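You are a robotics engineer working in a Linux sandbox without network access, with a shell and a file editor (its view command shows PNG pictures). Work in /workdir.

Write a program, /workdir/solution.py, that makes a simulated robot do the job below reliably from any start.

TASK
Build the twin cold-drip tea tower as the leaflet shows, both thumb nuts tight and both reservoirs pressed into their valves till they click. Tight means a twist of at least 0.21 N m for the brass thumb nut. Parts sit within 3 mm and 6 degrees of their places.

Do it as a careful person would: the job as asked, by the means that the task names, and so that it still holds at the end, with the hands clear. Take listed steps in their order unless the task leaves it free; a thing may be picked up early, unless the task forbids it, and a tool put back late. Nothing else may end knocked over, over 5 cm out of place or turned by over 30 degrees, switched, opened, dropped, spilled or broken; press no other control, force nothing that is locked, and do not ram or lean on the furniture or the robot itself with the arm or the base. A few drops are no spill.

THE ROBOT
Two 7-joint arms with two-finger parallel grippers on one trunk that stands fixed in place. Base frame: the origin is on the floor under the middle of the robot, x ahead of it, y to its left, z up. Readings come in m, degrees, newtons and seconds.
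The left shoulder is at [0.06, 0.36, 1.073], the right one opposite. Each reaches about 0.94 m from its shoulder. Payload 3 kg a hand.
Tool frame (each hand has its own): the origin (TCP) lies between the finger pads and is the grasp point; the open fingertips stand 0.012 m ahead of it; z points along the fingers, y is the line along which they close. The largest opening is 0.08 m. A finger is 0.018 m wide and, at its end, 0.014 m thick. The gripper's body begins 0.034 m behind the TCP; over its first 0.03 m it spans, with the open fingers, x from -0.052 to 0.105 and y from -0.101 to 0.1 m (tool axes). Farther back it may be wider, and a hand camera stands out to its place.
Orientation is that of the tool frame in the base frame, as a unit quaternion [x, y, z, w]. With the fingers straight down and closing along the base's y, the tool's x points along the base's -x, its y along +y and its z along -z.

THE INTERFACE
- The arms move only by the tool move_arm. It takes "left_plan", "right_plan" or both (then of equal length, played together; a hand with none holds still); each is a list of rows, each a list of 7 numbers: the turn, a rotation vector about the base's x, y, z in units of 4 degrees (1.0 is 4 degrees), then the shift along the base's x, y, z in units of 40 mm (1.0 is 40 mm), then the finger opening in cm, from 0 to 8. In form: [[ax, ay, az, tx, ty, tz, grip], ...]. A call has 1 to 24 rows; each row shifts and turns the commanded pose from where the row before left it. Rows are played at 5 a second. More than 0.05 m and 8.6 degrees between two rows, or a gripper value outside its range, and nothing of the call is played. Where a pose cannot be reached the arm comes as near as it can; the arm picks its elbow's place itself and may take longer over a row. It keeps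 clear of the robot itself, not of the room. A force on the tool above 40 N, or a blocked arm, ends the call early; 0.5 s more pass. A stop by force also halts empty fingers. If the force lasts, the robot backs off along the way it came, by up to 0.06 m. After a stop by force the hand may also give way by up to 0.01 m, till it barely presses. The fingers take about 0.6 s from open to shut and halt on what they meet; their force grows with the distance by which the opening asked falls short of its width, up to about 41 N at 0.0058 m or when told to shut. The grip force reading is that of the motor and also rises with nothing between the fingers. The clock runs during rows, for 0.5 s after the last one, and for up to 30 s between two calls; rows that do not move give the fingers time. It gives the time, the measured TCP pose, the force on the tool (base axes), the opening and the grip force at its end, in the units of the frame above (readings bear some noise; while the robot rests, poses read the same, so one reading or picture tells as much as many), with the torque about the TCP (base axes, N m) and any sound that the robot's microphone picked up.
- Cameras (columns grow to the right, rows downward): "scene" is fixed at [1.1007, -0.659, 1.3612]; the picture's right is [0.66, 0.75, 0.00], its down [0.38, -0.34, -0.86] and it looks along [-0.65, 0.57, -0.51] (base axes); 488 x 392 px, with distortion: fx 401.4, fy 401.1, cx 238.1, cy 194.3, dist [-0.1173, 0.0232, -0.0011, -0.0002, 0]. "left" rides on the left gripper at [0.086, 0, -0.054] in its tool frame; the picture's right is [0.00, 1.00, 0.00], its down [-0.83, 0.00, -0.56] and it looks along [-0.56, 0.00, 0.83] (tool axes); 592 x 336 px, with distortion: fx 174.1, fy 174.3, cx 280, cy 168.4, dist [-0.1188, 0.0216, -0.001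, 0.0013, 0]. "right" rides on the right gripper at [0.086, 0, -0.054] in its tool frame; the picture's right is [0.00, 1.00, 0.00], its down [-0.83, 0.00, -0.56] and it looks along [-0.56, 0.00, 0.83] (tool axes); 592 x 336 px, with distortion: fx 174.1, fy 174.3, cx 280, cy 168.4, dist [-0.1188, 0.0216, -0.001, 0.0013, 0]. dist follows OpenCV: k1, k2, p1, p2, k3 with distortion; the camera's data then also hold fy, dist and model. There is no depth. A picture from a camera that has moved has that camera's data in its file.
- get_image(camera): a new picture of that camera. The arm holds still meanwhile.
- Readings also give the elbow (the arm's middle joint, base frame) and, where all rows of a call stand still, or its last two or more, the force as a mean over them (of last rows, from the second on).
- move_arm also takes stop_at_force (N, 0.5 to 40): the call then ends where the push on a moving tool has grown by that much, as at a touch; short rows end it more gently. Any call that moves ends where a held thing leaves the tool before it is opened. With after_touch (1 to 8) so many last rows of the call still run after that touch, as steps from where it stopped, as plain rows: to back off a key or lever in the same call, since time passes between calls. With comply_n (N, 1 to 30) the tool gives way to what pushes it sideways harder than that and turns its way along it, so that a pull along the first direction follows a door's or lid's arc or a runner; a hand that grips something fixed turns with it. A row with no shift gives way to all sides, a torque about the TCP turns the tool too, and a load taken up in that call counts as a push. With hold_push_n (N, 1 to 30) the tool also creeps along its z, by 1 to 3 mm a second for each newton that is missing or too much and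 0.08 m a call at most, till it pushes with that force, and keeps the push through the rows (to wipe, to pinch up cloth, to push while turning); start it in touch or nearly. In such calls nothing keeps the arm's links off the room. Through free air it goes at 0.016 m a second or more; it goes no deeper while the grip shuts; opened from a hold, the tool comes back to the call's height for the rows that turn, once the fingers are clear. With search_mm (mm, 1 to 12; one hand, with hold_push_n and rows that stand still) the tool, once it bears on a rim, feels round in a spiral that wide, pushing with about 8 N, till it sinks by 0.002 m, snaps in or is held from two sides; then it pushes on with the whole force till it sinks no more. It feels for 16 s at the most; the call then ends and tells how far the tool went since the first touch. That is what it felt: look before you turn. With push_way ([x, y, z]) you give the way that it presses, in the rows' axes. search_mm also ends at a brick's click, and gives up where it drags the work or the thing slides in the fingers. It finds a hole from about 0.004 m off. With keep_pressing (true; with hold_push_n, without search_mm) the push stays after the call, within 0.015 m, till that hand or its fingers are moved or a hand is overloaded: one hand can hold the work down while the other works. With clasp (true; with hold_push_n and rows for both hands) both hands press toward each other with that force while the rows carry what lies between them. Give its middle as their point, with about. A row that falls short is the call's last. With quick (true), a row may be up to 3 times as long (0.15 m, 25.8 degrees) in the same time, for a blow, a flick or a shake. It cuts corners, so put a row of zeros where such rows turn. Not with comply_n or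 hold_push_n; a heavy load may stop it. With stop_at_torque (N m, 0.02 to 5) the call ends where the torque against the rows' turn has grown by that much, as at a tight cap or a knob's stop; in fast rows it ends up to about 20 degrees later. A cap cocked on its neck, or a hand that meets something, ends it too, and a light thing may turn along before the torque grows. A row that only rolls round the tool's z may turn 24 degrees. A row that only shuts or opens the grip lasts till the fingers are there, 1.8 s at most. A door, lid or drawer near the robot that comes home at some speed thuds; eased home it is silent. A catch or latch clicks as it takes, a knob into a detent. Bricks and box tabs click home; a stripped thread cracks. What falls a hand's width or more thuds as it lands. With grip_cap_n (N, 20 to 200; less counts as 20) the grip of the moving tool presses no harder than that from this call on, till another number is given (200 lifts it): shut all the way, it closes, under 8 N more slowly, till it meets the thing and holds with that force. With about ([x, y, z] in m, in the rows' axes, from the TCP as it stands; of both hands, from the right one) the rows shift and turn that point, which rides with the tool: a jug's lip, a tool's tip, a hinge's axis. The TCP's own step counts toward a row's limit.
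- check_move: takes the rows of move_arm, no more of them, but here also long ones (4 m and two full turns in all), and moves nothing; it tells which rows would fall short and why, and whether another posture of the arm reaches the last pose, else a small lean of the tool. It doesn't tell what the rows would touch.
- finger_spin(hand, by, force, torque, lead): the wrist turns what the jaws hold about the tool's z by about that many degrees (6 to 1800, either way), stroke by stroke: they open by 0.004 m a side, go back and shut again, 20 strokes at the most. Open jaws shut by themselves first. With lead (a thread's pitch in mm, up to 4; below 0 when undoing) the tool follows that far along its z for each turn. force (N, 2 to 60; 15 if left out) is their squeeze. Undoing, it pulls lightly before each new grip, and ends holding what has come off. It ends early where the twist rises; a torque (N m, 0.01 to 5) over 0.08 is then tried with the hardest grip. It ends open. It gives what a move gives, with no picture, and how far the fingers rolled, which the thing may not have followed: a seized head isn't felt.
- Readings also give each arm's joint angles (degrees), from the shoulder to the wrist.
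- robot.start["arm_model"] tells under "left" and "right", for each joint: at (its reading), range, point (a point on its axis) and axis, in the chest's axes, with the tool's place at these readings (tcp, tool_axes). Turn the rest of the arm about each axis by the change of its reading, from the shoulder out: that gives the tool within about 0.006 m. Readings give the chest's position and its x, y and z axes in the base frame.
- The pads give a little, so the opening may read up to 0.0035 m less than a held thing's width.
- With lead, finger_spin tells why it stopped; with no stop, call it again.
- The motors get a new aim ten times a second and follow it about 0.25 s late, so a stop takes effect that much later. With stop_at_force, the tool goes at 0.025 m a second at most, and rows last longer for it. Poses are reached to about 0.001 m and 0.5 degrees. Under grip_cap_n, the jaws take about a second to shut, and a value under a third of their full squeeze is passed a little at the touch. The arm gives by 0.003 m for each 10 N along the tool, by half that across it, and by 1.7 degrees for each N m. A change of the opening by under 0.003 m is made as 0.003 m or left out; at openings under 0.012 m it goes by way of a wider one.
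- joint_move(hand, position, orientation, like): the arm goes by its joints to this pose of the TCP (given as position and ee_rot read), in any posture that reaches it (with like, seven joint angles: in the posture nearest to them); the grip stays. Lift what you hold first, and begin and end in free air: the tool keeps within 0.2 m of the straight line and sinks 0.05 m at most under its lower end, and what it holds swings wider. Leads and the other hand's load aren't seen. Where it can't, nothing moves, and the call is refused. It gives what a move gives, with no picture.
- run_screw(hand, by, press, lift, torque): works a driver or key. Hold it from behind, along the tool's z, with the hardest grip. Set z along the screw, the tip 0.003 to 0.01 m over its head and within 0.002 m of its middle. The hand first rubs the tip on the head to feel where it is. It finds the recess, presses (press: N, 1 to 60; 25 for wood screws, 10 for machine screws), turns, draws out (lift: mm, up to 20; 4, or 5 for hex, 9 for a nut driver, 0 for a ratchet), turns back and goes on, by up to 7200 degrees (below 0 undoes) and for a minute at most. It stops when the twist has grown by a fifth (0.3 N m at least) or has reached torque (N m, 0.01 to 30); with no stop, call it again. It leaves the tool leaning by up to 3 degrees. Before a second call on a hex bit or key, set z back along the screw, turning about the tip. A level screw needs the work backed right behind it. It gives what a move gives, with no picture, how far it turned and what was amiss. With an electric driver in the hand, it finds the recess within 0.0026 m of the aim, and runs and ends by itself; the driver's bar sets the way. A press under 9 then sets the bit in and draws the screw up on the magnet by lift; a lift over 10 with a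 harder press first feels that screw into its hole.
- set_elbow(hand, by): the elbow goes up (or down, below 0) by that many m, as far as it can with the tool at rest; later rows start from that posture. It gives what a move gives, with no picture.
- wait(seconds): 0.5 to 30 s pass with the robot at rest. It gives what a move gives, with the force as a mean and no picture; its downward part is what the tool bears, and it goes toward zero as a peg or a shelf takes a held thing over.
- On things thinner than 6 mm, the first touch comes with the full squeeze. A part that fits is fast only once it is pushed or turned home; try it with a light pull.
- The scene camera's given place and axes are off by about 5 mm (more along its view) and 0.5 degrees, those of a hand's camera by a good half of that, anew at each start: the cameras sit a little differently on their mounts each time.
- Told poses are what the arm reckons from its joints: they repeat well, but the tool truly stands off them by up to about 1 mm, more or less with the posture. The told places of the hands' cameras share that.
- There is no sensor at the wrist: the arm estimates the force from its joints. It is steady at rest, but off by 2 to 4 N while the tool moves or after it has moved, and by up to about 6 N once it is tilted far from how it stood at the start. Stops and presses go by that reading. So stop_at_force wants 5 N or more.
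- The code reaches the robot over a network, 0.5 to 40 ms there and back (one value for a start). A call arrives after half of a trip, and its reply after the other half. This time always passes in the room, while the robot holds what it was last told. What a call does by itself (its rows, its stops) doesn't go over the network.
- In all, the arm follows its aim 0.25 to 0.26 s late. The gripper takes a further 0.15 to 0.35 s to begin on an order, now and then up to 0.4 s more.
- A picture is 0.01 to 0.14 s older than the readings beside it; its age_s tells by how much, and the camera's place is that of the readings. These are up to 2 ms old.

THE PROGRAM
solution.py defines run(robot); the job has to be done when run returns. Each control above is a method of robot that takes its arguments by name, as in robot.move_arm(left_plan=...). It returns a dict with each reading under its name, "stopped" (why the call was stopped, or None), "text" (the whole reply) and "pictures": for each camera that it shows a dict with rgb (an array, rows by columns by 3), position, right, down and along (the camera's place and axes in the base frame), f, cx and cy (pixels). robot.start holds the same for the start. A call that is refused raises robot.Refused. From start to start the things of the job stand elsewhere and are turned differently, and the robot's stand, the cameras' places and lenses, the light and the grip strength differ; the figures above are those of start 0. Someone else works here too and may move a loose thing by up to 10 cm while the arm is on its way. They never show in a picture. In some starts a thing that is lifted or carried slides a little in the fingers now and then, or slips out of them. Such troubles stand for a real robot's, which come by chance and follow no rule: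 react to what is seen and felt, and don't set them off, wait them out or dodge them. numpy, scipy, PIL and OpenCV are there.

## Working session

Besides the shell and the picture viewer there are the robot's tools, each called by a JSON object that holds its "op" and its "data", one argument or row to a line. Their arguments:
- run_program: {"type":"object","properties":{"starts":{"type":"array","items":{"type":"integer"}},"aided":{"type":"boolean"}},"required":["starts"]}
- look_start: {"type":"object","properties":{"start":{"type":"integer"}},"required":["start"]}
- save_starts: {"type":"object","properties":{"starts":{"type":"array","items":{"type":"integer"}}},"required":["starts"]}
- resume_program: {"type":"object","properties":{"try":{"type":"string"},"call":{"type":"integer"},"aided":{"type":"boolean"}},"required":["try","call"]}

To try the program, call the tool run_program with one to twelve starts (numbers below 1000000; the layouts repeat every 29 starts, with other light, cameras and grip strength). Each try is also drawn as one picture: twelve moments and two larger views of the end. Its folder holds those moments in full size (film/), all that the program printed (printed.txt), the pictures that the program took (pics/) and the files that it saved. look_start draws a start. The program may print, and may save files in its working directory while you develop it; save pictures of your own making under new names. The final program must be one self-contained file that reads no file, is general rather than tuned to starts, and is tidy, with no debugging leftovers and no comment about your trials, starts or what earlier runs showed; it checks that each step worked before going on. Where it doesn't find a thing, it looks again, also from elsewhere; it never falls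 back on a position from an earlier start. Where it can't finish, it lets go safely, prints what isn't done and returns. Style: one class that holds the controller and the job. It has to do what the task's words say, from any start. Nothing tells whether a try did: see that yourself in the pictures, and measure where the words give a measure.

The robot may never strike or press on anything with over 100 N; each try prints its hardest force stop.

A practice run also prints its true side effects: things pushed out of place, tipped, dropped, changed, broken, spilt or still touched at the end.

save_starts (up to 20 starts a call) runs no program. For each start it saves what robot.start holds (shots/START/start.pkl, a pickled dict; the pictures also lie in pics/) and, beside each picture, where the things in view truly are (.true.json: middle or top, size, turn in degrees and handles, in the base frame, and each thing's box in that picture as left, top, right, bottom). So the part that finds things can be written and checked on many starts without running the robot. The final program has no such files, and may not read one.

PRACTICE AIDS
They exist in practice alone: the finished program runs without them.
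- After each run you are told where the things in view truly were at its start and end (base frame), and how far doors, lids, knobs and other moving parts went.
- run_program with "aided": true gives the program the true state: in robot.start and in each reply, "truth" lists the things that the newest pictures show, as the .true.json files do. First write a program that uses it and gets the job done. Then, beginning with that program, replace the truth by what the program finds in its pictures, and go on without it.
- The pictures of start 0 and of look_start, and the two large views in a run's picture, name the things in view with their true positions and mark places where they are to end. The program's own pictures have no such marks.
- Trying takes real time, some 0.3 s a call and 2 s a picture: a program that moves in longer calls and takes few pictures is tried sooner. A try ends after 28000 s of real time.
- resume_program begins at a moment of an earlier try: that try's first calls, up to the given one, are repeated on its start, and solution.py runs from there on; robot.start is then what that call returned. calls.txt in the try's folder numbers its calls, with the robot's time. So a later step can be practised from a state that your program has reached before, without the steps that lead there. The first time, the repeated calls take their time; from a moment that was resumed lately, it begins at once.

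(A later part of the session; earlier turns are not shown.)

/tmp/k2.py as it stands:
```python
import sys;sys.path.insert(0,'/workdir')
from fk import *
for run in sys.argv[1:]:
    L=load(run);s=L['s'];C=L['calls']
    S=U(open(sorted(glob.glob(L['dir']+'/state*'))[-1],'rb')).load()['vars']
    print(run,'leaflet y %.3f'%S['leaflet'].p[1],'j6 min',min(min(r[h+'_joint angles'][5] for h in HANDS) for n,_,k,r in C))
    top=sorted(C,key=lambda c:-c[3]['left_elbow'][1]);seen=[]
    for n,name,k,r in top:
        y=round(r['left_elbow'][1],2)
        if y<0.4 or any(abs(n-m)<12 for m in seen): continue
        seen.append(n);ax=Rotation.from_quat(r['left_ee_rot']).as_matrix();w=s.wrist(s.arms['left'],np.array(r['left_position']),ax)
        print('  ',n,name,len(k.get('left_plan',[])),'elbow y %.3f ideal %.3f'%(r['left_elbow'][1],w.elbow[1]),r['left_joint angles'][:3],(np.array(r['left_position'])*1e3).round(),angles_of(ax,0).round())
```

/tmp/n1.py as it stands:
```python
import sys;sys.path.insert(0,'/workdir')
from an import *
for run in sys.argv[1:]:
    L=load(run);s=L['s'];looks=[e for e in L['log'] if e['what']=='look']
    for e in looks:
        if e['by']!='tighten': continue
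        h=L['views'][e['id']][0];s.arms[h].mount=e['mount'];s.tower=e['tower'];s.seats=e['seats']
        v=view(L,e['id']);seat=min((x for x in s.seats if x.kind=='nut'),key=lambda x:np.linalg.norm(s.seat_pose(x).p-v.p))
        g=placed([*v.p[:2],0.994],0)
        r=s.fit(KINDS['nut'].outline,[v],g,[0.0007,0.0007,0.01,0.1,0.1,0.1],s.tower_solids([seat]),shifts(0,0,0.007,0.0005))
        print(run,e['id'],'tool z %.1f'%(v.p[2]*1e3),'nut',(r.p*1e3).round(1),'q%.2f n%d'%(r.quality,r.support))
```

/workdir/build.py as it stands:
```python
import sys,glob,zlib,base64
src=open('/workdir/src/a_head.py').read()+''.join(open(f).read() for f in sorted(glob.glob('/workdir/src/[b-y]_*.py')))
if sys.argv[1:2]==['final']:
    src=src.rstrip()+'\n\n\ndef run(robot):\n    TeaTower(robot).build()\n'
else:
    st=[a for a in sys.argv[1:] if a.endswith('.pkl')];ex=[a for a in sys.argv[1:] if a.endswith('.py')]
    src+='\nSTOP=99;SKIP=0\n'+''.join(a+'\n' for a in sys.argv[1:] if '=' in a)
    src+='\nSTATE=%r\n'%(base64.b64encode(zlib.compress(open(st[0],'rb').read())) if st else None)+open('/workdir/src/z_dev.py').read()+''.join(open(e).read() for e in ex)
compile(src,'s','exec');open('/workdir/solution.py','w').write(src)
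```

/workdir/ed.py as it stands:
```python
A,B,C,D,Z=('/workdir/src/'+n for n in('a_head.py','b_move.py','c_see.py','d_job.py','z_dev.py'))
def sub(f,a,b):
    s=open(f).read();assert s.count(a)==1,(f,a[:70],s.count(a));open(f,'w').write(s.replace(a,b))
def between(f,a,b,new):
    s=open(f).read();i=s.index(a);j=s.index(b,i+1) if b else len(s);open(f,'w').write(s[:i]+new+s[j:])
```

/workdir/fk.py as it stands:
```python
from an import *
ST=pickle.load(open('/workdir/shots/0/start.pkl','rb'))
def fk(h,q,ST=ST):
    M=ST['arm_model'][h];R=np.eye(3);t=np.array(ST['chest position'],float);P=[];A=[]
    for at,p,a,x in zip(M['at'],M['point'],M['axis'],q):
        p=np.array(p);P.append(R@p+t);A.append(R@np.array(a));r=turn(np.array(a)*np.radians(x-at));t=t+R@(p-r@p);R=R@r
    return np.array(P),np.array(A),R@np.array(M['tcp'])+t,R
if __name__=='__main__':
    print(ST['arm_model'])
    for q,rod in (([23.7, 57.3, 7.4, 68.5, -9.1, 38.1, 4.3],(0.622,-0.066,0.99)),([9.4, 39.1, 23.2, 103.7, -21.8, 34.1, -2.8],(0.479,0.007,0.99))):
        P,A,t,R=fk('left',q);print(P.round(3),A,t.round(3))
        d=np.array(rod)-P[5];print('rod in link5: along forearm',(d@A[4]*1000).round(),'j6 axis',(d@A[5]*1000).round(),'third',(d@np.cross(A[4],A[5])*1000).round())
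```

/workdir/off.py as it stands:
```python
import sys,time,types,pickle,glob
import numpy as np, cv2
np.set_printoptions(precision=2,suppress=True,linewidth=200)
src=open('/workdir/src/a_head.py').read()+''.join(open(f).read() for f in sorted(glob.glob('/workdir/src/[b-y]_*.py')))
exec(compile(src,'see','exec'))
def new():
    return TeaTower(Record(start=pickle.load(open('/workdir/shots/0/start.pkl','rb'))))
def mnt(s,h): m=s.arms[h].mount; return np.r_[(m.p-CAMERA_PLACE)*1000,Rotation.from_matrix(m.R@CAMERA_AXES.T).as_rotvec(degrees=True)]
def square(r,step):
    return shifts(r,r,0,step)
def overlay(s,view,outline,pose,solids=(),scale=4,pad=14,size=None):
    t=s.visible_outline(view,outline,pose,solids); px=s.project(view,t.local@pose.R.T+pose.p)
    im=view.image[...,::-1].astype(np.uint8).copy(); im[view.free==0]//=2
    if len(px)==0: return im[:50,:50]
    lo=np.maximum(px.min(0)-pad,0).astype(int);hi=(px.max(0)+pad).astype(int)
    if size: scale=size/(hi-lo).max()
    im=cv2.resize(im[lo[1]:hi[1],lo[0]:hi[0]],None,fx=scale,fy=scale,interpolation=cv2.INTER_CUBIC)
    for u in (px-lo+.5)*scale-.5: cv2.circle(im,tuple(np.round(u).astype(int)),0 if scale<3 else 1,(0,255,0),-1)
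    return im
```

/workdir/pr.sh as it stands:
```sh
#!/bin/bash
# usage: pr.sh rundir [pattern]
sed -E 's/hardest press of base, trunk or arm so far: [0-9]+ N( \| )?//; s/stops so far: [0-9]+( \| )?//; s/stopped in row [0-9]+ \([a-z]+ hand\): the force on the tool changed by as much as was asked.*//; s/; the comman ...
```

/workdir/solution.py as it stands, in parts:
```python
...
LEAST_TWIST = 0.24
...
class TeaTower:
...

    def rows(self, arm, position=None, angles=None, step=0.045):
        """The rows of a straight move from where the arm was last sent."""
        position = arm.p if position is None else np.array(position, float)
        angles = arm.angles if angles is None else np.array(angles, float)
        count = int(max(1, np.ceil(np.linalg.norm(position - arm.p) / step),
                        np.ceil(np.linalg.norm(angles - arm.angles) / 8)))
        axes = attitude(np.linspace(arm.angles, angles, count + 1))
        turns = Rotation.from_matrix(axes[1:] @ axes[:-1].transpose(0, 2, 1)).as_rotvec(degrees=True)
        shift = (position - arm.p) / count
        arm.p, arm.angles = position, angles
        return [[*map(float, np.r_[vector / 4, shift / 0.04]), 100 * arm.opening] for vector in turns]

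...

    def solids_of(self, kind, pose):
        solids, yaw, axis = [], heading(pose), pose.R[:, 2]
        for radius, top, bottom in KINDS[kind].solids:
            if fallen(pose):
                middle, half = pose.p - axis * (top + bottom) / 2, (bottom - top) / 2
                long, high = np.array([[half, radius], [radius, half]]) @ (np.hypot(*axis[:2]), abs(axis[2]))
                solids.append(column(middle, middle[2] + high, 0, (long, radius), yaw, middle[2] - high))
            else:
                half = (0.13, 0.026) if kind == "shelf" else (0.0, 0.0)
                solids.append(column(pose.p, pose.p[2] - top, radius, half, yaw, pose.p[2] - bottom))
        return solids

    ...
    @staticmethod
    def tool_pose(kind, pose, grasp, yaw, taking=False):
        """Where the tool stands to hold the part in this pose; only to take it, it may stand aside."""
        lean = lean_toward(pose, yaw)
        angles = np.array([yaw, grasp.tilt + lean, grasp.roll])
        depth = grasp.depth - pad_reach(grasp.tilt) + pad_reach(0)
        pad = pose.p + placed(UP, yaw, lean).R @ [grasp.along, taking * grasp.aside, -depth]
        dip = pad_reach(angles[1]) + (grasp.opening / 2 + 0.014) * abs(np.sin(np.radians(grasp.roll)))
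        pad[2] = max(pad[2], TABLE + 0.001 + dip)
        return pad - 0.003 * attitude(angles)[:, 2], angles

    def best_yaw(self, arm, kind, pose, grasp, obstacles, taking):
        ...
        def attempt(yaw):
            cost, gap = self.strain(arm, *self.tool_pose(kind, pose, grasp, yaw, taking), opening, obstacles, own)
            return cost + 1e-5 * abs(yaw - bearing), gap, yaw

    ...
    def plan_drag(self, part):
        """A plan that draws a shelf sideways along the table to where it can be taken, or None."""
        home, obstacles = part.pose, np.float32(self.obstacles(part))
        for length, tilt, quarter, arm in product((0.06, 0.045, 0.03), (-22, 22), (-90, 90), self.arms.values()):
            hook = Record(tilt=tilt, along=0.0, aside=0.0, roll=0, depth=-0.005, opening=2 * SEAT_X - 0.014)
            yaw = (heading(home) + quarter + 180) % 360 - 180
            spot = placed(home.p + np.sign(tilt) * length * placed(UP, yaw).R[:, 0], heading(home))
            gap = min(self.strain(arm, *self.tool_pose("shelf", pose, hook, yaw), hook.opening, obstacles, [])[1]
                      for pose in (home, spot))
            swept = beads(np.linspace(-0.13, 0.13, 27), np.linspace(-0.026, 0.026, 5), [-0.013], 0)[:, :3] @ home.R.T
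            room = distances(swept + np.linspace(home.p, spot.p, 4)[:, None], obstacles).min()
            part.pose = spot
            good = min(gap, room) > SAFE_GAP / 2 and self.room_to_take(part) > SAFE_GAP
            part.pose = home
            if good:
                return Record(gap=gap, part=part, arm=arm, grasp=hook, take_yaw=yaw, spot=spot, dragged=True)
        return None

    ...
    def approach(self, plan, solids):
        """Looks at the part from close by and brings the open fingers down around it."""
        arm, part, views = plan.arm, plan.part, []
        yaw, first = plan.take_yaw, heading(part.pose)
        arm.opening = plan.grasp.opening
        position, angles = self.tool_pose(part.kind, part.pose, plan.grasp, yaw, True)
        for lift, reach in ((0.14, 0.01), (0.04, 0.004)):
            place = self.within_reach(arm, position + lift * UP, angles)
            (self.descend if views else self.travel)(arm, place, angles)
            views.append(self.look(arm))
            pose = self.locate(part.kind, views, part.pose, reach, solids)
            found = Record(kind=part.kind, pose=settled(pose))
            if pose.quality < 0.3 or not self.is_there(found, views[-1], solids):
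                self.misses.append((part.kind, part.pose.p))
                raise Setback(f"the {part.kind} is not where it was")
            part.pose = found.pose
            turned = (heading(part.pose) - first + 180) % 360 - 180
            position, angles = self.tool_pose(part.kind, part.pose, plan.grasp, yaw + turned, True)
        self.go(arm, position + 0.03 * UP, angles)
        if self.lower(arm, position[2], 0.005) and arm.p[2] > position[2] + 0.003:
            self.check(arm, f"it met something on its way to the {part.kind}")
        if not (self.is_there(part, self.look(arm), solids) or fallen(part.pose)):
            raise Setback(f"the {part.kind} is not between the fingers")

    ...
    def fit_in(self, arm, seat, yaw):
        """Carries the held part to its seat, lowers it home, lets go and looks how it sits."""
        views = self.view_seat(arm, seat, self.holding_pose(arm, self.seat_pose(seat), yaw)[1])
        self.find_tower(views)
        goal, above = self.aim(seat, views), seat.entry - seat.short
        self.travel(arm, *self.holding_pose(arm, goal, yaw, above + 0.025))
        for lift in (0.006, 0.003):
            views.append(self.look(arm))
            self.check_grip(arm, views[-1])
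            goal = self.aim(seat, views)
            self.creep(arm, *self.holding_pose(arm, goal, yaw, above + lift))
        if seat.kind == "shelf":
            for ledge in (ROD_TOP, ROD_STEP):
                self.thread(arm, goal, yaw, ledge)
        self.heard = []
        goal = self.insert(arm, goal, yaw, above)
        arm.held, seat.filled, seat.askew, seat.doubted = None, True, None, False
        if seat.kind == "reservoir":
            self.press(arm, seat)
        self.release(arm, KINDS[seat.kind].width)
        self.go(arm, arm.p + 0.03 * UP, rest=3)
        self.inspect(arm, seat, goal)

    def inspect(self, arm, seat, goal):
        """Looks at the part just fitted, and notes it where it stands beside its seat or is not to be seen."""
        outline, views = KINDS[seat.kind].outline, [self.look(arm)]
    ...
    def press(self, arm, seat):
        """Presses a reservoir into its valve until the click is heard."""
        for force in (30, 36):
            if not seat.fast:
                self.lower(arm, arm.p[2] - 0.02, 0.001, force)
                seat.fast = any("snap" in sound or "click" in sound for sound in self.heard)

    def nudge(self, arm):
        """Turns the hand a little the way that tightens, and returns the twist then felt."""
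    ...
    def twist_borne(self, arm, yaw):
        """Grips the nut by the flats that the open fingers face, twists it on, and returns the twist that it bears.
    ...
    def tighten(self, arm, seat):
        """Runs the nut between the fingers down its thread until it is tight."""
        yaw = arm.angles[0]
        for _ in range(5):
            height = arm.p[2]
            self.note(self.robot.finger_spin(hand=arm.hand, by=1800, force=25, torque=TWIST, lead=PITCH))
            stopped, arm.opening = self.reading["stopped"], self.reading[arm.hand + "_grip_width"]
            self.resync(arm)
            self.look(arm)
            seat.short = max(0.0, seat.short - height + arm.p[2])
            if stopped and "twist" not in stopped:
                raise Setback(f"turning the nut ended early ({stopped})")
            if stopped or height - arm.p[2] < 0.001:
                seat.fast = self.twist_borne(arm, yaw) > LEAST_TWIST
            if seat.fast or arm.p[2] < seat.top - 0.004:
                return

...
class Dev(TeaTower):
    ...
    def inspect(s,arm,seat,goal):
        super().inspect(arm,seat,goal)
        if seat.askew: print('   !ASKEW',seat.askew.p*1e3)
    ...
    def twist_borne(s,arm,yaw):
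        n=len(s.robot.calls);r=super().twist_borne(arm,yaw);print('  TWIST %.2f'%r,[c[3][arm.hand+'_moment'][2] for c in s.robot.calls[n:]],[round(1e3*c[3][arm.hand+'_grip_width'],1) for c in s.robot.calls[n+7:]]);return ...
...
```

```bash
cd /workdir; for r in 033_start94 033_start83; do echo == $r; ./pr.sh $r 'TAKE|Setback|!|TWIST|NUT|#[0-9]+ [a-z_]+:|While' | cut -c1-220; done; python /tmp/k2.py 033_start94 033_start83; python /tmp/n1.py 033_start94 033_start83
```

```text
== 033_start94
TAKE #41 t49 real104 beaker right [ 317. -197.  806.] tilt 24 along 0 aside 0 roll 0 yaws 56 36 gap 18.0 
TAKE #67 t94 real200 beaker right [789. -95. 806.] tilt 8 along 0 aside 0 roll 0 yaws -40 -45 gap 5.8 
TAKE #94 t130 real289 shelf left [576. 253. 768.] tilt 10 along 15 aside -5 roll 4 yaws -3 -3 gap 3.6 
TAKE #143 t206 real481 brew glass left [616.  65. 831.] tilt 0 along 0 aside 0 roll 0 yaws -52 -45 gap 20.4 
TAKE #173 t244 real579 brew glass left [514.  57. 832.] tilt 0 along 0 aside 0 roll 0 yaws -62 -40 gap 20.2 
TAKE #202 t281 real674 filter right [ 653. -207.  804.] tilt 0 along 0 aside 0 roll 0 yaws 19 36 gap 5.0 
TAKE #236 t328 real756 filter right [ 497. -187.  804.] tilt 0 along 0 aside 0 roll 0 yaws 38 31 gap 5.0 
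TAKE #265 t366 real827 spacer left [694. -17. 832.] tilt 0 along 0 aside 0 roll 0 yaws -7 -50 gap 5.0 
TAKE #302 t419 real950 spacer left [742. -24. 832.] tilt -16 along 0 aside 0 roll 0 yaws -101 -36 gap 7.7 
TAKE #337 t467 real1070 shelf left [849.  94. 755.] tilt -22 along 0 aside 0 roll 0 yaws -23 0 gap 20.0 spot [808. 112. 755.]
TAKE #349 t484 real1103 shelf left [808. 112. 756.] tilt 0 along 5 aside 0 roll 4 yaws -113 -3 gap 31.0 
TAKE #394 t548 real1302 nut right [ 805. -190.  757.] tilt -8 along 0 aside 0 roll 0 yaws 77 42 gap 6.5 
TAKE #426 t592 real1406 nut right [ 408.  -50. 1000.] tilt 0 along 0 aside 0 roll 0 yaws 42 42 gap 6.0 
   #434 finger_spin: fingers rolled: 1000.0 | strokes: 7
   #436 finger_spin: fingers rolled: 900.0 | strokes: 6
   #438 finger_spin: fingers rolled: 308.0 | strokes: 4 | stopped: the twist at the wrist rose to the torque asked for
  TWIST 0.34 [-0.2, -0.19, -0.22, -0.19, -0.29, -0.2, -0.33, -0.25, -0.13, 0.05, 0.13, -0.21] [28.1, 28.1, 28.1, 28.1, 39.1]
  NUT short 2.7 z 992.0 True
TAKE #453 t782 real1962 nut right [ 569. -192.  758.] tilt -8 along 0 aside 0 roll 0 yaws 30 28 gap 6.5 
TAKE #481 t814 real2042 nut right [ 631.  -60. 1000.] tilt 0 along 0 aside 0 roll 0 yaws 28 28 gap 6.0 
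   #489 finger_spin: fingers rolled: 1000.0 | strokes: 7
   #491 finger_spin: fingers rolled: 900.0 | strokes: 6
   #493 finger_spin: fingers rolled: 359.0 | strokes: 6 | stopped: the twist at the wrist rose to the torque asked for
  TWIST 0.36 [-0.29, -0.17, -0.13, -0.15, -0.15, -0.08, -0.24, -0.27, 0.01, 0.21, 0.21, -0.28] [28.1, 28.1, 28.1, 28.1, 39.1]
  NUT short 2.0 z 991.1 True
TAKE #508 t1015 real2471 valve left [424.  66. 792.] tilt 0 along 0 aside 0 roll 0 yaws -51 -45 gap 4.0 
TAKE #542 t1062 real2555 valve left [705.  58. 792.] tilt -8 along 0 aside 0 roll 0 yaws -97 -40 gap 4.5 
TAKE #571 t1099 real2613 reservoir left [302. -90. 822.] tilt 0 along 0 aside 0 roll 0 yaws -26 -45 gap 20.2 
   #595 move_arm: heard: snap | 
TAKE #599 t1137 real2696 reservoir right [ 709. -106.  823.] tilt -24 along 0 aside 0 roll 0 yaws 161 35 gap 18.4 
   #625 move_arm: heard: snap | 
TAKE #629 t1185 real2799 lid right [325.  66. 767.] tilt 0 along 0 aside 0 roll 0 yaws 66 31 gap 10.0 
TAKE #654 t1217 real2863 lid left [385. 188. 768.] tilt 16 along 0 aside 0 roll 0 yaws -28 -45 gap 10.9 
== 033_start83
TAKE #40 t51 real103 beaker right [ 312. -150.  806.] tilt 24 along 0 aside 0 roll 0 yaws 60 40 gap 17.9 
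TAKE #66 t98 real195 beaker left [828.  73. 806.] tilt -32 along 0 aside 0 roll 0 yaws -40 -36 gap 11.0 
TAKE #100 t143 real306 shelf left [556. 219. 767.] tilt 0 along 35 aside 0 roll 0 yaws -7 -1 gap 4.8 
TAKE #149 t218 real527 brew glass left [643. 112. 832.] tilt 0 along 0 aside 0 roll 0 yaws -23 -40 gap 23.2 
TAKE #179 t257 real627 brew glass left [535.  94. 832.] tilt 0 along 0 aside 0 roll 0 yaws -45 -45 gap 20.3 
TAKE #208 t293 real711 filter right [ 405. -169.  804.] tilt 0 along 0 aside 0 roll 0 yaws 37 34 gap 5.0 
TAKE #240 t337 real789 filter right [ 786. -138.  804.] tilt 0 along 0 aside 0 roll 0 yaws 29 40 gap 5.0 
TAKE #269 t377 real879 spacer left [662.  13. 832.] tilt 0 along 0 aside 0 roll 0 yaws -102 -51 gap 5.0 
TAKE #305 t429 real991 spacer right [776. -34. 832.] tilt 0 along 0 aside 0 roll 0 yaws 24 30 gap 5.0 
TAKE #340 t478 real1113 shelf left [567. 304. 767.] tilt 12 along 45 aside 0 roll 2 yaws -7 -1 gap 6.5 
   !SLID #359 [43.9 -0.2 14.3] tilt 1.5 w51.7 true-belief [-0.6  0.8 -0.5] tilt 1
TAKE #386 t542 real1327 nut right [ 525. -161.  757.] tilt -8 along 0 aside 0 roll 0 yaws 43 45 gap 6.5 
   #415 move_arm: the right tool went since the first touch: [-0.0016, -0.0008, 0.0001] | stopped in row 2 (right hand): it sank and bears again, or is held from two sides
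   !SLID #416 [-2.5  0.1  0.9] tilt 0.1 w28.3 true-belief [-0.2  0.4  0.1] tilt 0
   !goal moved [-0.74  0.46  0.  ]
TAKE #422 t587 real1452 nut right [ 383.  -32. 1000.] tilt 0 along 0 aside 0 roll 0 yaws 45 45 gap 6.0 
   #430 finger_spin: fingers rolled: 1000.0 | strokes: 7
   #432 finger_spin: fingers rolled: 900.0 | strokes: 6
   #434 finger_spin: fingers rolled: 359.0 | strokes: 6 | stopped: the twist at the wrist rose to the torque asked for
  TWIST 0.39 [0.09, 0.08, 0.08, 0.06, 0.05, 0.08, 0.1, 0.05, 0.5, 0.42, 0.07] [28.1, 28.1, 28.1, 39.0]
  NUT short 1.9 z 991.4 True
TAKE #448 t788 real2082 nut right [ 661. -148.  757.] tilt -24 along 0 aside 0 roll 0 yaws 123 30 gap 7.2 
TAKE #476 t823 real2148 nut right [ 605.  -34. 1000.] tilt 0 along 0 aside 0 roll 0 yaws 31 31 gap 6.0 
   #484 finger_spin: fingers rolled: 1000.0 | strokes: 7
   #486 finger_spin: fingers rolled: 900.0 | strokes: 6
   #488 finger_spin: fingers rolled: 307.0 | strokes: 4 | stopped: the twist at the wrist rose to the torque asked for
  TWIST 0.33 [0.03, 0.09, 0.07, 0.1, 0.08, 0.04, -0.01, 0.16, 0.27, 0.29, 0.48, 0.04] [28.2, 28.2, 28.2, 28.2, 39.2]
  NUT short 0.0 z 989.4 True
TAKE #503 t1015 real2559 valve left [444.  92. 792.] tilt 0 along 0 aside 0 roll 0 yaws -51 -45 gap 4.0 
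TAKE #536 t1062 real2623 valve left [731.  93. 792.] tilt -16 along 0 aside 0 roll 0 yaws -22 -40 gap 4.9 
TAKE #566 t1100 real2687 reservoir left [292. -46. 822.] tilt 0 along 0 aside 0 roll 0 yaws -4 -40 gap 19.2 
   #590 move_arm: heard: snap | 
TAKE #594 t1138 real2774 reservoir right [711. -58. 822.] tilt -24 along 0 aside 0 roll 0 yaws 145 40 gap 18.4 
   #621 move_arm: the right tool went since the first touch: [-0.002, 0.0008, 0.0002]
   !goal moved [-0.67  0.84  0.  ]
   #625 move_arm: heard: snap | 
TAKE #629 t1206 real2967 lid right [292.  57. 767.] tilt 0 along 0 aside 0 roll 0 yaws 85 34 gap 10.0 
TAKE #654 t1239 real3021 lid left [344. 278. 768.] tilt 16 along 0 aside 0 roll 0 yaws 32 -45 gap 10.9 
033_start94 leaflet y 0.316 j6 min 7.9
   398 move_arm 4 elbow y 0.414 ideal 0.358 [20.9, -28.9, -18.3] [ 470.  370. 1179.] [-0. -0. -0.]
   602 move_arm 4 elbow y 0.402 ideal 0.358 [16.4, -28.2, -14.6] [ 470.  370. 1180.] [-0. -0. -0.]
   688 move_arm 4 elbow y 0.402 ideal 0.358 [16.4, -28.1, -14.5] [ 471.  370. 1180.] [ 0. -0.  0.]
   206 move_arm 4 elbow y 0.396 ideal 0.358 [13.9, -28.0, -12.6] [ 470.  370. 1180.] [ 0.  0. -0.]
033_start83 leaflet y 0.361 j6 min -14.8
   688 move_arm 4 elbow y 0.402 ideal 0.358 [16.3, -28.1, -14.5] [ 470.  371. 1181.] [-0.  0.  0.]
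   389 move_arm 4 elbow y 0.399 ideal 0.358 [15.3, -27.6, -13.9] [ 471.  371. 1180.] [-0.  0. -0.]
   597 move_arm 4 elbow y 0.397 ideal 0.358 [14.5, -28.0, -13.1] [ 471.  371. 1180.] [-0. -0. -0.]
033_start94 435 tool z 995.2 nut [407.2 -49.7 996.2] q0.83 n94
033_start94 437 tool z 993.6 nut [407.1 -49.8 993.3] q0.85 n87
033_start94 439 tool z 992.0 nut [406.3 -49.8 992.3] q0.76 n83
033_start94 490 tool z 994.6 nut [631.  -60.2 996.4] q0.90 n102
033_start94 492 tool z 991.9 nut [630.9 -60.3 993.3] q0.85 n90
033_start94 494 tool z 991.1 nut [630.6 -60.5 992.1] q0.77 n85
033_start83 431 tool z 995.2 nut [381.6 -33.1 995.6] q0.91 n99
033_start83 433 tool z 993.0 nut [381.1 -33.2 992.6] q0.87 n97
033_start83 435 tool z 991.4 nut [380.8 -33.5 991.6] q0.72 n76
033_start83 485 tool z 994.5 nut [605.2 -35.  996. ] q0.93 n99
033_start83 487 tool z 990.4 nut [605.1 -35.  992.8] q0.84 n92
033_start83 489 tool z 989.4 nut [604.7 -35.5 991.8] q0.75 n88
```

View /workdir/runs/033_start94/film.png

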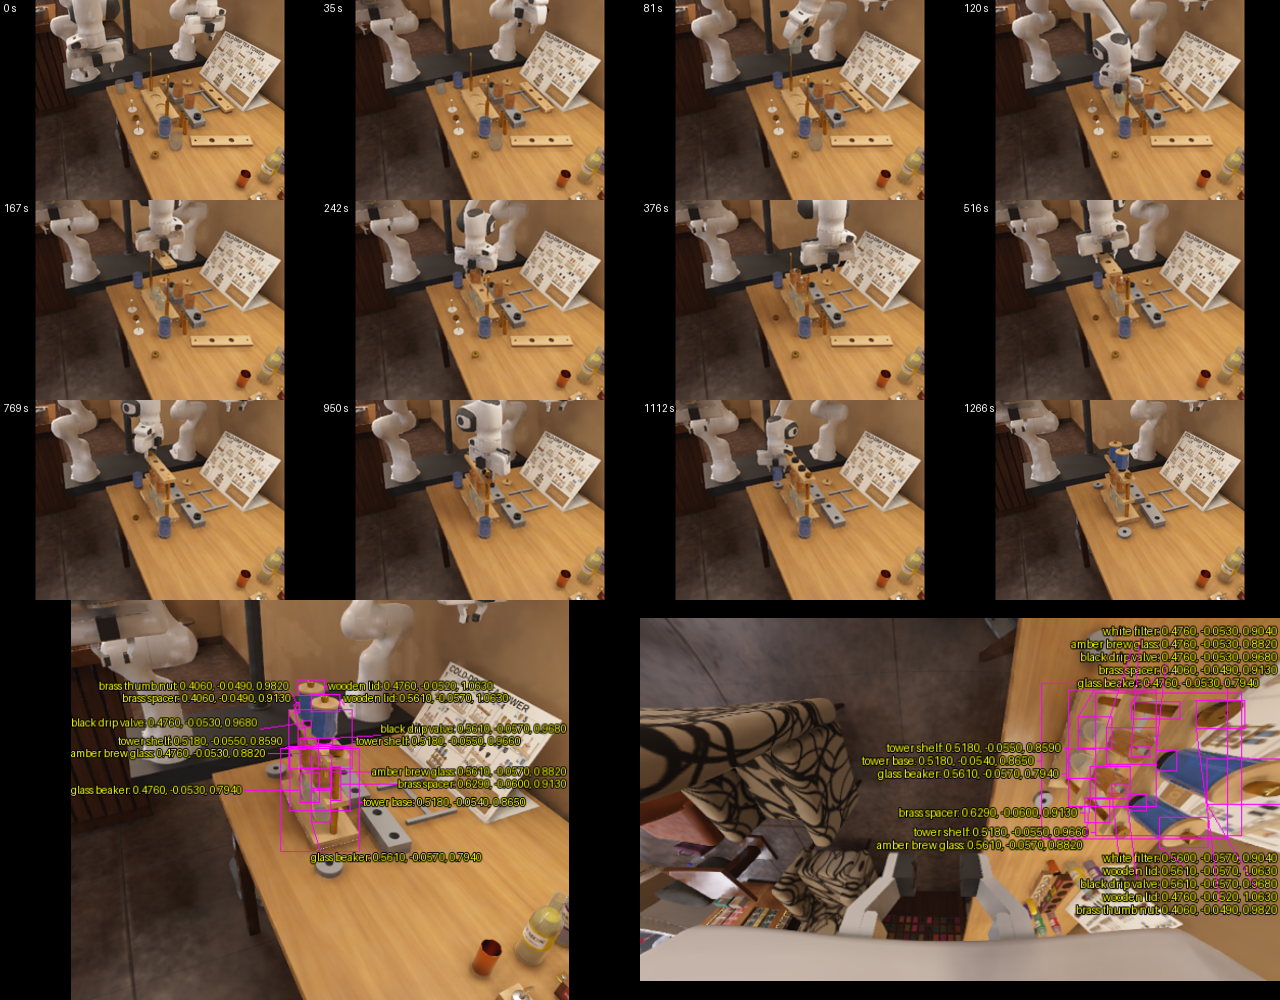

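```bash
cd /workdir; python - <<'E'
from ed import *
sub(D,"""        self.inspect(arm, seat, goal)

""","""        self.inspect(arm, seat, goal)
        print(f"A {seat.kind} stands {'beside' if seat.askew else 'in'} its seat.")

""")
sub(D,"""for sound in self.heard)
""","""for sound in self.heard)
        print(f"The reservoir {'clicked' if seat.fast else 'did not click'}.")
""")
sub(D,"""                seat.fast = self.twist_borne(arm, yaw) > LEAST_TWIST
""","""                twist = self.twist_borne(arm, yaw)
                seat.fast = twist > LEAST_TWIST
                print(f"The nut bears a twist of {twist:.2f} N m.")
""")
E
python build.py final; awk 'length>120' solution.py; python -m pyflakes solution.py 2>&1 | head; wc solution.py; python - <<'E'
import ast,re
s=open('/workdir/solution.py').read();t=ast.parse(s)
names=[n.name for n in ast.walk(t) if isinstance(n,(ast.FunctionDef,ast.ClassDef))]+[x.id for n in t.body if isinstance(n,ast.Assign) for x in n.targets]
print([n for n in names if len(re.findall(r'\b'+n+r'\b',s))<2])
for f in ast.walk(t):
    if isinstance(f,ast.FunctionDef):
        st={n.id for n in ast.walk(f) if isinstance(n,ast.Name) and isinstance(n.ctx,ast.Store)}|{a.arg for a in f.args.args}
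        ld={n.id for n in ast.walk(f) if isinstance(n,ast.Name) and isinstance(n.ctx,ast.Load)}
        u=st-ld-{'_'}
        if u: print(f.name,u)
print(re.findall(r'truth|pickle|open\(|debug|trial|start \d',s))
E
grep -n '#' solution.py | grep -v -- '-----' | cut -c1-150; tail -12 solution.py; grep -n -B3 -A3 'def make_view\|def sweep\|def wrist' solution.py | head -50
```

```text
python3.13: No module named pyflakes
 1723 11215 97767 solution.py
['run', '__init__']
rows {'self'}
solids_of {'self'}
tool_pose {'kind'}
[]
17:ROD_STEP = 0.974  # where the threaded studs widen into the rods
20:ELBOW_Y = 0.385  # the wall stands close beside the left shoulder
23:TWIST = 0.3  # N m; well above the 0.21 asked for, since the reading is noisy
25:PITCH = 1.25  # mm
26:PLAIN = 0.5  # a part is plainly seen when this share of its outline lies on edges
27:MAX_SETBACKS = 8  # in a row, with no part fitted in between
37:# Spheres that cover the wrist and the forearm: outward, back along the forearm, sideways, radius.
42:# Mean and spread of log brightness, log red/green and log blue/green, all relative to the table.
57:# Outline elements. shade is +1 where the part is brighter than what lies beyond the edge, -1 where darker.
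81:# Colour probes: the share of these points at height z that has (or, if not wanted, lacks) the colours.
103:# top: height of a part's top as it is laid out; width and depth: where the fingers take it;
104:# room: half length and radius of the place that it takes up; solids: (radius, depth of top, depth of bottom).
174:# How the parts that can fall over come to lie: the lean of their axis, the height of their origin, their colours.
279:# Seats on the tower in the leaflet's order: the part, its places along the tower, the height of its top when
280:# home, how far above that it meets its hole or rod, how far above it comes to rest, and what it is lined up with.
            self.free_hands()
            for arm in self.arms.values():
                self.park(arm)
        except faults as setback:
            print(f"The arms are not parked: {setback}.")
        undone = [f"a {seat.kind} is not {'home' if seat.filled else 'fitted'}"
                  for seat in self.seats if seat.askew or not (seat.filled and seat.fast)]
        print(f"Not done: {'; '.join(undone)}." if undone else "The tower is built.")


def run(robot):
    TeaTower(robot).build()
517-    # ------------------------------------------------------------------ keeping clear
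518-
519-    @staticmethod
520:    def wrist(arm, position, axes):
521-        """Where the wrist and the elbow stand for a tool pose, with the elbow up."""
522-        down = axes[:, 2]
523-        forearm = outward = (position - 0.207 * down - arm.shoulder) * (1, 1, 0)
--
839-        return plan
840-    # ------------------------------------------------------------------ pictures
841-
842:    def make_view(self, hand, picture, gap):
843-        """A picture with the pose that the tool had, which the camera's data give without noise."""
844-        u, _, vt = np.linalg.svd(np.c_[picture["right"], picture["down"], picture["along"]])
845-        axes = u @ vt @ CAMERA_AXES.T
--
1101-
1102-    # ------------------------------------------------------------------ surveying
1103-
1104:    def sweep(self):
1105-        """Pictures of the whole table from both hands; each new sweep looks from a little elsewhere."""
1106-        for arm in self.arms.values():
1107-            if self.sweeps:
```

```bash
cd /workdir; grep -n 'tool_pose(' src/*.py t_plan.py | cut -c1-170; python - <<'E'
from ed import *
import re
for f in (B,D):
    s=open(f).read()
    s=s.replace('def tool_pose(kind, pose','def tool_pose(pose').replace('self.tool_pose(kind, ','self.tool_pose(').replace('self.tool_pose("shelf", ','self.tool_pose(').replace('self.tool_pose(part.kind, ','self.tool_pose(')
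    open(f,'w').write(s)
sub(B,"    def rows(self, arm,","    @staticmethod\n    def rows(arm,")
sub(B,"    def solids_of(self, kind,","    @staticmethod\n    def solids_of(kind,")
s=open(B).read().rstrip()+'\n\n';open(B,'w').write(s)
s=open(C).read().rstrip()+'\n\n';open(C,'w').write(s)
E
grep -n 'tool_pose(' src/*.py | cut -c1-170; python build.py final; grep -n -B2 -A2 -- '# ------' solution.py | head -60; cat t_plan.py | head -40
```

```text
src/b_move.py:315:    def tool_pose(kind, pose, grasp, yaw, taking=False):
src/b_move.py:328:            cost, gap = self.strain(arm, *self.tool_pose(kind, pose, grasp, yaw, taking), opening, obstacles, own)
src/b_move.py:490:            gap = min(self.strain(arm, *self.tool_pose("shelf", pose, hook, yaw), hook.opening, obstacles, [])[1]
src/d_job.py:192:        position, angles = self.tool_pose(part.kind, part.pose, plan.grasp, yaw, True)
src/d_job.py:204:            position, angles = self.tool_pose(part.kind, part.pose, plan.grasp, yaw + turned, True)
t_plan.py:12:        pos,ang=s.tool_pose(k,[P.part.pose,goal][i],P.grasp,[P.take_yaw,P.put_yaw][i],i==0)
src/b_move.py:317:    def tool_pose(pose, grasp, yaw, taking=False):
src/b_move.py:330:            cost, gap = self.strain(arm, *self.tool_pose(pose, grasp, yaw, taking), opening, obstacles, own)
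src/b_move.py:492:            gap = min(self.strain(arm, *self.tool_pose(pose, hook, yaw), hook.opening, obstacles, [])[1]
src/d_job.py:192:        position, angles = self.tool_pose(part.pose, plan.grasp, yaw, True)
src/d_job.py:204:            position, angles = self.tool_pose(part.pose, plan.grasp, yaw + turned, True)
339-        return arm
340-
341:    # ------------------------------------------------------------------ moving
342-
343-    @staticmethod
--
516-        arm.parked = True
517-
518:    # ------------------------------------------------------------------ keeping clear
519-
520-    @staticmethod
--
841-        return plan
842-
843:    # ------------------------------------------------------------------ pictures
844-
845-    def make_view(self, hand, picture, gap):
--
904-        return view.shares
905-
906:    # ------------------------------------------------------------------ finding parts
907-
908-    def candidates(self, model, views, count, solids=(), known=()):
--
947-        return found
948-
949:    # ------------------------------------------------------------------ fitting outlines
950-
951-    @staticmethod
--
1102-        return [Record(form="dots", at=np.zeros(3), points=points, along=along, outward=outward, shade=0)]
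1103-
1104:    # ------------------------------------------------------------------ surveying
1105-
1106-    def sweep(self):
--
1270-            self.holders.append(column((valve + glass) / 2, 0.777, 0, (0.0725, 0.025), yaw))
1271-
1272:    # ------------------------------------------------------------------ taking and setting down
1273-
1274-    def feel(self, arm, rows, force):
--
1478-        self.go(arm, arm.p + 0.03 * UP, step=0.01)
1479-
1480:    # ------------------------------------------------------------------ fitting parts
1481-
1482-    def find_tower(self, views, guesses=()):
--
1653-        self.release(plan.arm, KINDS[seat.kind].width)
1654-
1655:    # ------------------------------------------------------------------ the job
1656-
1657-    def next_move(self):
from off import *
def setup(st):
    D=pickle.load(open(f'v/det{st}.pkl','rb'));s=new()
    s.tower=D['base'][0];s.leaflet=D['leaflet'][0]
    s.loose=[Record(kind=k,pose=placed([*p.p[:2],KINDS[k].top if p.p[2]>0.761 or k!='shelf' else 0.755],heading(p)),detours=0,weighed=-1) for k in D if k not in('base','leaflet') for p in D[k]]
    s.note_holders()
    s.work_area=cv2.convexHull(np.float32([p.pose.p[:2]+(x,0) for p in s.loose for x in (0,.2)]))
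    return s
def why(s,P,goal):
    k=P.part.kind;ob=s.obstacles(P.part);out=[]
    for i in (0,1):
        pos,ang=s.tool_pose(k,[P.part.pose,goal][i],P.grasp,[P.take_yaw,P.put_yaw][i],i==0)
        import off;rec=[];d0=off.distances
        def d(*a):
            r=d0(*a);rec.append((a,r));return r
        off.distances=d;g=s.strain(P.arm,pos,ang,[P.grasp.opening,KINDS[k].width+.01][i],ob,[])[1];off.distances=d0
        (pts,cols),r=rec[0];rad=np.r_[s.hand_spheres(P.arm,.05)[:,3],[.058]*15];r=r-rad[:,None];a,b=np.unravel_index(r.argmin(),r.shape)
        out.append((g,' <%s %s yaw%.0f pt%s ob%d%s>'%('TP'[i],(P.part.pose.p[:2]*1000).round(),ang[0],((pts[a]-pos)@attitude(ang)*1000).round(),b,(np.array(cols[b])[[0,1,6,7]]*1000).round())))
    return min(out)[1]
def rehearse(s):
    line='';ok=True
    while not all(x.filled for x in s.seats):
        step=min(x.step for x in s.seats if not x.filled);seats=[x for x in s.seats if x.step==step and not x.filled]
        try: P=s.next_plan(seats)
        except Setback as e:
            ok=False;P=s.plan([p for p in s.loose if p.kind==seats[0].kind],[s.seat_pose(x) for x in seats]);line+=' FAIL'
            if P.cost==np.inf: return line+' %s NONE'%seats[0].kind
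        g=P.grasp;k=P.part.kind
        if P.spot is not None:
            line+=' [@%d %s:%s,t%d,g%.0f %s->%s]'%(step,k[:4],P.arm.hand[0],g.tilt,P.gap*1e3,(P.part.pose.p[:2]*1e3).round(),(P.spot.p[:2]*1e3).round());P.part.pose=P.spot;P.part.detours+=1;pass;continue
        if P.gap<0.002: line+=why(s,P,s.seat_pose(seats[P.goal]))
        if P.gap<0.003 or abs(g.tilt)>32 or k=='shelf' or (k=='nut' and g.tilt):
            line+=' %s:%s,t%d%s%s,g%.0f'%(k[:4],P.arm.hand[0],g.tilt,',a%.0f,s%.0f,r%d'%(g.along*1e3,g.aside*1e3,g.roll) if k=='shelf' else '',' shallow'*(g.depth!=KINDS[k].depth),P.gap*1000)
        seats[P.goal].filled=True;s.loose=[p for p in s.loose if p is not P.part]
        for a in s.arms.values(): a.parked=a is not P.arm
    return line
if __name__=='__main__':
  for st in map(int,sys.argv[1:]):
    t0=time.time();print(st,rehearse(setup(st)),'T%.0f'%(time.time()-t0),flush=True)
```

```bash
cd /workdir; sed -i 's/s.tool_pose(k,/s.tool_pose(/' t_plan.py; OMP_NUM_THREADS=1 python t_plan.py 2 | cut -c1-300; cp solution.py final_v1.py; cp -r src src_v9
```

```text
2  shel:l,t10,a15,s0,r4 shallow,g4 shel:l,t0,a-5,s0,r0,g5 nut:r,t-16,g7 nut:r,t-24,g7 lid:l,t40,g11 T28
```

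{"op": "run_program", "data": {
  "starts": [117,118]
}}

```text
start 117: the program ran to its end; ended at 1339 s after 733 calls; force stops 0; side effects: none; picture: runs/034_start117/film.png
truly, at the start (base frame, m): tower base middle [0.51, -0.066, 0.865], turned 0.0 degrees; tower shelf middle [0.616, 0.166, 0.759], turned 3.0 degrees; glass beaker middle [0.277, -0.182, 0.773], turned 136.0 degrees; amber brew glass middle [0.528, 0.049, 0.791], turned 6.0 degrees; white filter middle [0.372, -0.201, 0.772], turned 100.0 degrees; brass spacer middle [0.696, -0.014, 0.786], turned 15.0 degrees; black drip valve middle [0.439, 0.04, 0.77], turned 6.0 degrees; wooden lid middle [0.3, 0.014, 0.754], turned 166.0 degrees; tower shelf middle [0.612, 0.252, 0.759], turned 3.0 degrees; glass beaker middle [0.762, -0.239, 0.773], turned 22.0 degrees; amber brew glass middle [0.638, 0.045, 0.791], turned 4.0 degrees; white filter middle [0.627, -0.2, 0.772], turned 113.0 degrees; brass spacer middle [0.771, -0.034, 0.786], turned 36.0 degrees; black drip valve middle [0.728, 0.051, 0.77], turned 4.0 degrees; wooden lid middle [0.301, 0.123, 0.754], turned -43.0 degrees; brass thumb nut middle [0.451, -0.152, 0.748], turned 2.0 degrees
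truly, at the end (base frame, m): tower base middle [0.51, -0.066, 0.865], turned 0.0 degrees; tower shelf middle [0.509, -0.066, 0.859], turned 180.0 degrees; glass beaker middle [0.467, -0.066, 0.794], turned 154.0 degrees; amber brew glass middle [0.551, -0.067, 0.882], turned 22.0 degrees; white filter middle [0.467, -0.067, 0.904], turned 113.0 degrees; brass spacer middle [0.398, -0.066, 0.913], turned -30.0 degrees; black drip valve middle [0.468, -0.067, 0.968], turned 28.0 degrees; wooden lid middle [0.469, -0.066, 1.063], turned 109.0 degrees; tower shelf middle [0.51, -0.066, 0.966], turned -180.0 degrees; glass beaker middle [0.551, -0.066, 0.794], turned 3.0 degrees; amber brew glass middle [0.468, -0.066, 0.882], turned 22.0 degrees; white filter middle [0.55, -0.067, 0.904], turned 108.0 degrees; brass spacer middle [0.622, -0.067, 0.913], turned 38.0 degrees; black drip valve middle [0.552, -0.066, 0.968], turned 45.0 degrees; wooden lid middle [0.552, -0.066, 1.063], turned -75.0 degrees; brass thumb nut middle [0.622, -0.066, 0.982], turned -120.0 degrees
A beaker stands in its seat.
A beaker stands in its seat.
A shelf stands in its seat.
A brew glass stands in its seat.
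A brew glass stands in its seat.
A filter stands in its seat.
A filter stands in its seat.
A spacer stands in its seat.
A spacer stands in its seat.
A shelf stands in its seat.
A nut stands in its seat.
The nut bears a twist of 0.34 N m.
Setback: the right arm's move ended early (stopped in row 6 (right hand): the arm was blocked (forearm on something outside); the commanded pose is now the measured one).
Setback: the right arm's move ended early (stopped in row 4 (right hand): the arm was blocked (forearm on something outside); the commanded pose is now the measured one).
A nut stands in its seat.
The nut bears a twist of 0.30 N m.
A valve stands in its seat.
A valve stands in its seat.
The reservoir clicked.
A reservoir stands in its seat.
The reservoir clicked.
A reservoir stands in its seat.
A lid stands in its seat.
A lid stands in its seat.
The tower is built.

start 118: the program ran to its end; ended at 1263 s after 678 calls; force stops 0; side effects: none; picture: runs/034_start118/film.png
truly, at the start (base frame, m): tower base middle [0.515, -0.061, 0.865], turned 1.0 degrees; tower shelf middle [0.55, 0.163, 0.759], turned 0.0 degrees; glass beaker middle [0.379, -0.214, 0.773], turned 92.0 degrees; amber brew glass middle [0.526, 0.057, 0.791], turned 2.0 degrees; white filter middle [0.476, -0.195, 0.772], turned -133.0 degrees; brass spacer middle [0.705, -0.02, 0.786], turned -4.0 degrees; black drip valve middle [0.436, 0.055, 0.77], turned 2.0 degrees; wooden lid middle [0.347, 0.087, 0.754], turned 24.0 degrees; tower shelf middle [0.549, 0.249, 0.759], turned 0.0 degrees; glass beaker middle [0.605, -0.256, 0.773], turned -68.0 degrees; amber brew glass middle [0.603, 0.052, 0.791], turned -4.0 degrees; white filter middle [0.813, -0.105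, 0.772], turned 72.0 degrees; brass spacer middle [0.764, -0.017, 0.786], turned 13.0 degrees; black drip valve middle [0.693, 0.046, 0.77], turned -4.0 degrees; wooden lid middle [0.306, 0.196, 0.754], turned -125.0 degrees; brass thumb nut middle [0.637, -0.167, 0.748], turned -15.0 degrees
truly, at the end (base frame, m): tower base middle [0.515, -0.061, 0.865], turned 1.0 degrees; tower shelf middle [0.515, -0.06, 0.966], turned 1.0 degrees; glass beaker middle [0.557, -0.059, 0.794], turned 27.0 degrees; amber brew glass middle [0.556, -0.06, 0.882], turned 14.0 degrees; white filter middle [0.472, -0.062, 0.904], turned -139.0 degrees; brass spacer middle [0.403, -0.062, 0.913], turned -39.0 degrees; black drip valve middle [0.473, -0.061, 0.968], turned 9.0 degrees; wooden lid middle [0.557, -0.059, 1.063], turned -2.0 degrees; tower shelf middle [0.515, -0.06, 0.859], turned 1.0 degrees; glass beaker middle [0.472, -0.061, 0.794], turned -39.0 degrees; amber brew glass middle [0.473, -0.062, 0.882], turned 18.0 degrees; white filter middle [0.555, -0.06, 0.904], turned 28.0 degrees; brass spacer middle [0.627, -0.058, 0.913], turned 15.0 degrees; black drip valve middle [0.556, -0.06, 0.968], turned -72.0 degrees; wooden lid middle [0.474, -0.062, 1.063], turned -161.0 degrees; brass thumb nut middle [0.403, -0.063, 0.982], turned -119.0 degrees
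A beaker stands in its seat.
A beaker stands in its seat.
A shelf stands in its seat.
A brew glass stands in its seat.
A brew glass stands in its seat.
A filter stands in its seat.
A filter stands in its seat.
A spacer stands in its seat.
A spacer stands in its seat.
A shelf stands in its seat.
A nut stands in its seat.
The nut bears a twist of 0.32 N m.
A nut stands in its seat.
The nut bears a twist of 0.28 N m.
A valve stands in its seat.
A valve stands in its seat.
The reservoir clicked.
A reservoir stands in its seat.
The reservoir clicked.
A reservoir stands in its seat.
A lid stands in its seat.
A lid stands in its seat.
The tower is built.
```

```bash
cd /workdir; ls runs/034_start117 runs/034_start117/film; awk '$1>=440 && $1<=530' runs/034_start117/calls.txt | tr '\n' ';'; ls runs/034_start117/pics | grep png | tr '\n' ' ' | cut -c1-4000
```

```text
runs/034_start117:
calls.txt
film
film.png
pics
printed.txt
solution.py

runs/034_start117/film:
00_0s.png
01_41s.png
02_93s.png
03_133s.png
04_187s.png
05_263s.png
06_365s.png
07_505s.png
08_787s.png
09_991s.png
10_1171s.png
11_1339s.png
440 787.6 s move_arm;441 788.6 s move_arm;442 789.5 s move_arm;443 790.5 s move_arm;444 791.4 s move_arm;445 792.3 s move_arm;446 793.9 s move_arm;447 794.8 s move_arm;448 795.7 s move_arm;449 796.6 s move_arm;450 798.0 s move_arm;451 799.1 s move_arm;452 800.5 s move_arm;453 802.2 s move_arm;454 804.3 s move_arm;455 806.2 s move_arm;456 806.3 s get_image;457 808.0 s move_arm;458 808.0 s get_image;459 808.9 s move_arm;460 810.5 s move_arm;461 811.5 s move_arm;462 813.4 s move_arm;463 814.1 s move_arm;464 817.5 s move_arm;465 820.0 s move_arm;466 820.0 s get_image;467 820.1 s get_image;468 822.0 s move_arm;469 822.0 s get_image;470 822.1 s get_image;471 823.8 s move_arm;472 823.8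 s get_image;473 823.9 s get_image;474 825.6 s move_arm;475 825.6 s get_image;476 825.7 s get_image;477 827.5 s move_arm;478 827.5 s get_image;479 827.5 s get_image;480 837.6 s move_arm;481 839.0 s move_arm;482 840.3 s move_arm;483 843.1 s move_arm;484 844.6 s joint_move;485 846.6 s move_arm;486 846.6 s get_image;487 848.8 s move_arm;488 850.1 s move_arm;489 851.4 s move_arm;490 852.9 s move_arm;491 855.4 s move_arm;492 858.1 s move_arm;493 858.2 s get_image;494 858.2 s get_image;495 859.9 s move_arm;496 860.0 s get_image;497 860.0 s get_image;498 861.7 s move_arm;499 861.7 s get_image;500 861.8 s get_image;501 863.5 s move_arm;502 863.5 s get_image;503 863.6 s get_image;504 865.3 s move_arm;505 865.3 s get_image;506 865.4 s get_image;507 875.8 s move_arm;508 877.3 s joint_move;509 878.6 s move_arm;510 879.9 s move_arm;511 883.7 s move_arm;512 885.2 s joint_move;513 887.1 s move_arm;514 887.1 s get_image;515 888.9 s move_arm;516 888.9 s get_image;517 889.7 s move_arm;518 891.7 s move_arm;519 891.7 s get_image;520 893.2 s move_arm;521 893.3 s get_image;522 895.4 s move_arm;523 897.4 s move_arm;524 900.9 s move_arm;525 900.9 s get_image;526 902.8 s move_arm;527 902.8 s get_image;528 904.0 s move_arm;529 905.4 s move_arm;530 905.4 s get_image;000_left.png 000_right.png 000_scene.png 002_left.png 003_right.png 005_left.png 006_right.png 009_left.png 010_right.png 012_left.png 013_right.png 015_left.png 016_right.png 022_left.png 025_left.png 027_left.png 032_left.png 039_right.png 041_right.png 044_right.png 046_right.png 057_left.png 060_left.png 063_left.png 065_left.png 071_left.png 075_left.png 078_left.png 085_left.png 095_right.png 097_right.png 101_right.png 103_right.png 108_right.png 113_right.png 115_right.png 122_right.png 131_left.png 133_left.png 136_left.png 138_left.png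 145_left.png 149_left.png 151_left.png 154_left.png 157_left.png 160_left.png 164_left.png 169_left.png 180_left.png 184_left.png 186_left.png 189_left.png 191_left.png 197_left.png 200_left.png 202_left.png 211_left.png 215_left.png 217_left.png 221_left.png 223_left.png 228_left.png 231_left.png 233_left.png 242_left.png 251_right.png 253_right.png 256_right.png 258_right.png 263_right.png 266_right.png 268_right.png 278_right.png 282_right.png 284_right.png 287_right.png 290_right.png 294_right.png 297_right.png 299_right.png 309_right.png 313_right.png 315_right.png 319_right.png 321_right.png 325_right.png 327_right.png 330_right.png 332_right.png 343_right.png 351_left.png 353_left.png 356_left.png 358_left.png 364_left.png 366_left.png 369_left.png 371_left.png 382_left.png 388_left.png 390_left.png 394_left.png 396_left.png 403_left.png 406_left.png 408_left.png 411_left.png 414_left.png 417_left.png 421_left.png 425_left.png 431_left.png 441_right.png 443_right.png 446_right.png 448_right.png 452_right.png 457_right.png 462_right.png 464_right.png 470_right.png 472_right.png 474_right.png 477_right.png 480_right.png 483_right.png 485_right.png 504_right.png 506_right.png 514_left.png 515_right.png 517_left.png 518_right.png 520_left.png 521_right.png 523_left.png 524_right.png 526_left.png 527_right.png 535_right.png 542_left.png 543_right.png 545_left.png 546_right.png 548_left.png 549_right.png 551_left.png 552_right.png 554_left.png 555_right.png 564_right.png 566_right.png 569_right.png 571_right.png 575_right.png 577_right.png 580_right.png 582_right.png 588_right.png 590_right.png 592_right.png 595_right.png 598_right.png 601_right.png 603_right.png 624_left.png 626_left.png 629_left.png 631_left.png 636_left.png 639_left.png 641_left.png 649_left.png 653_left.png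 655_left.png 658_left.png 660_left.png 666_left.png 669_left.png 671_left.png 679_left.png 685_right.png 687_right.png 690_right.png 692_right.png 696_right.png 699_right.png 701_right.png 708_right.png 712_right.png 714_right.png 717_right.png 719_right.png 723_right.png 727_right.png 729_right.png 736_right.png 740_right.png 742_right.png 745_right.png 747_right.png 751_right.png 753_right.png 755_right.png 762_right.png 765_right.png 767_right.png 770_right.png 772_right.png 776_right.png 779_right.png 781_right.png 787_right.png 
```

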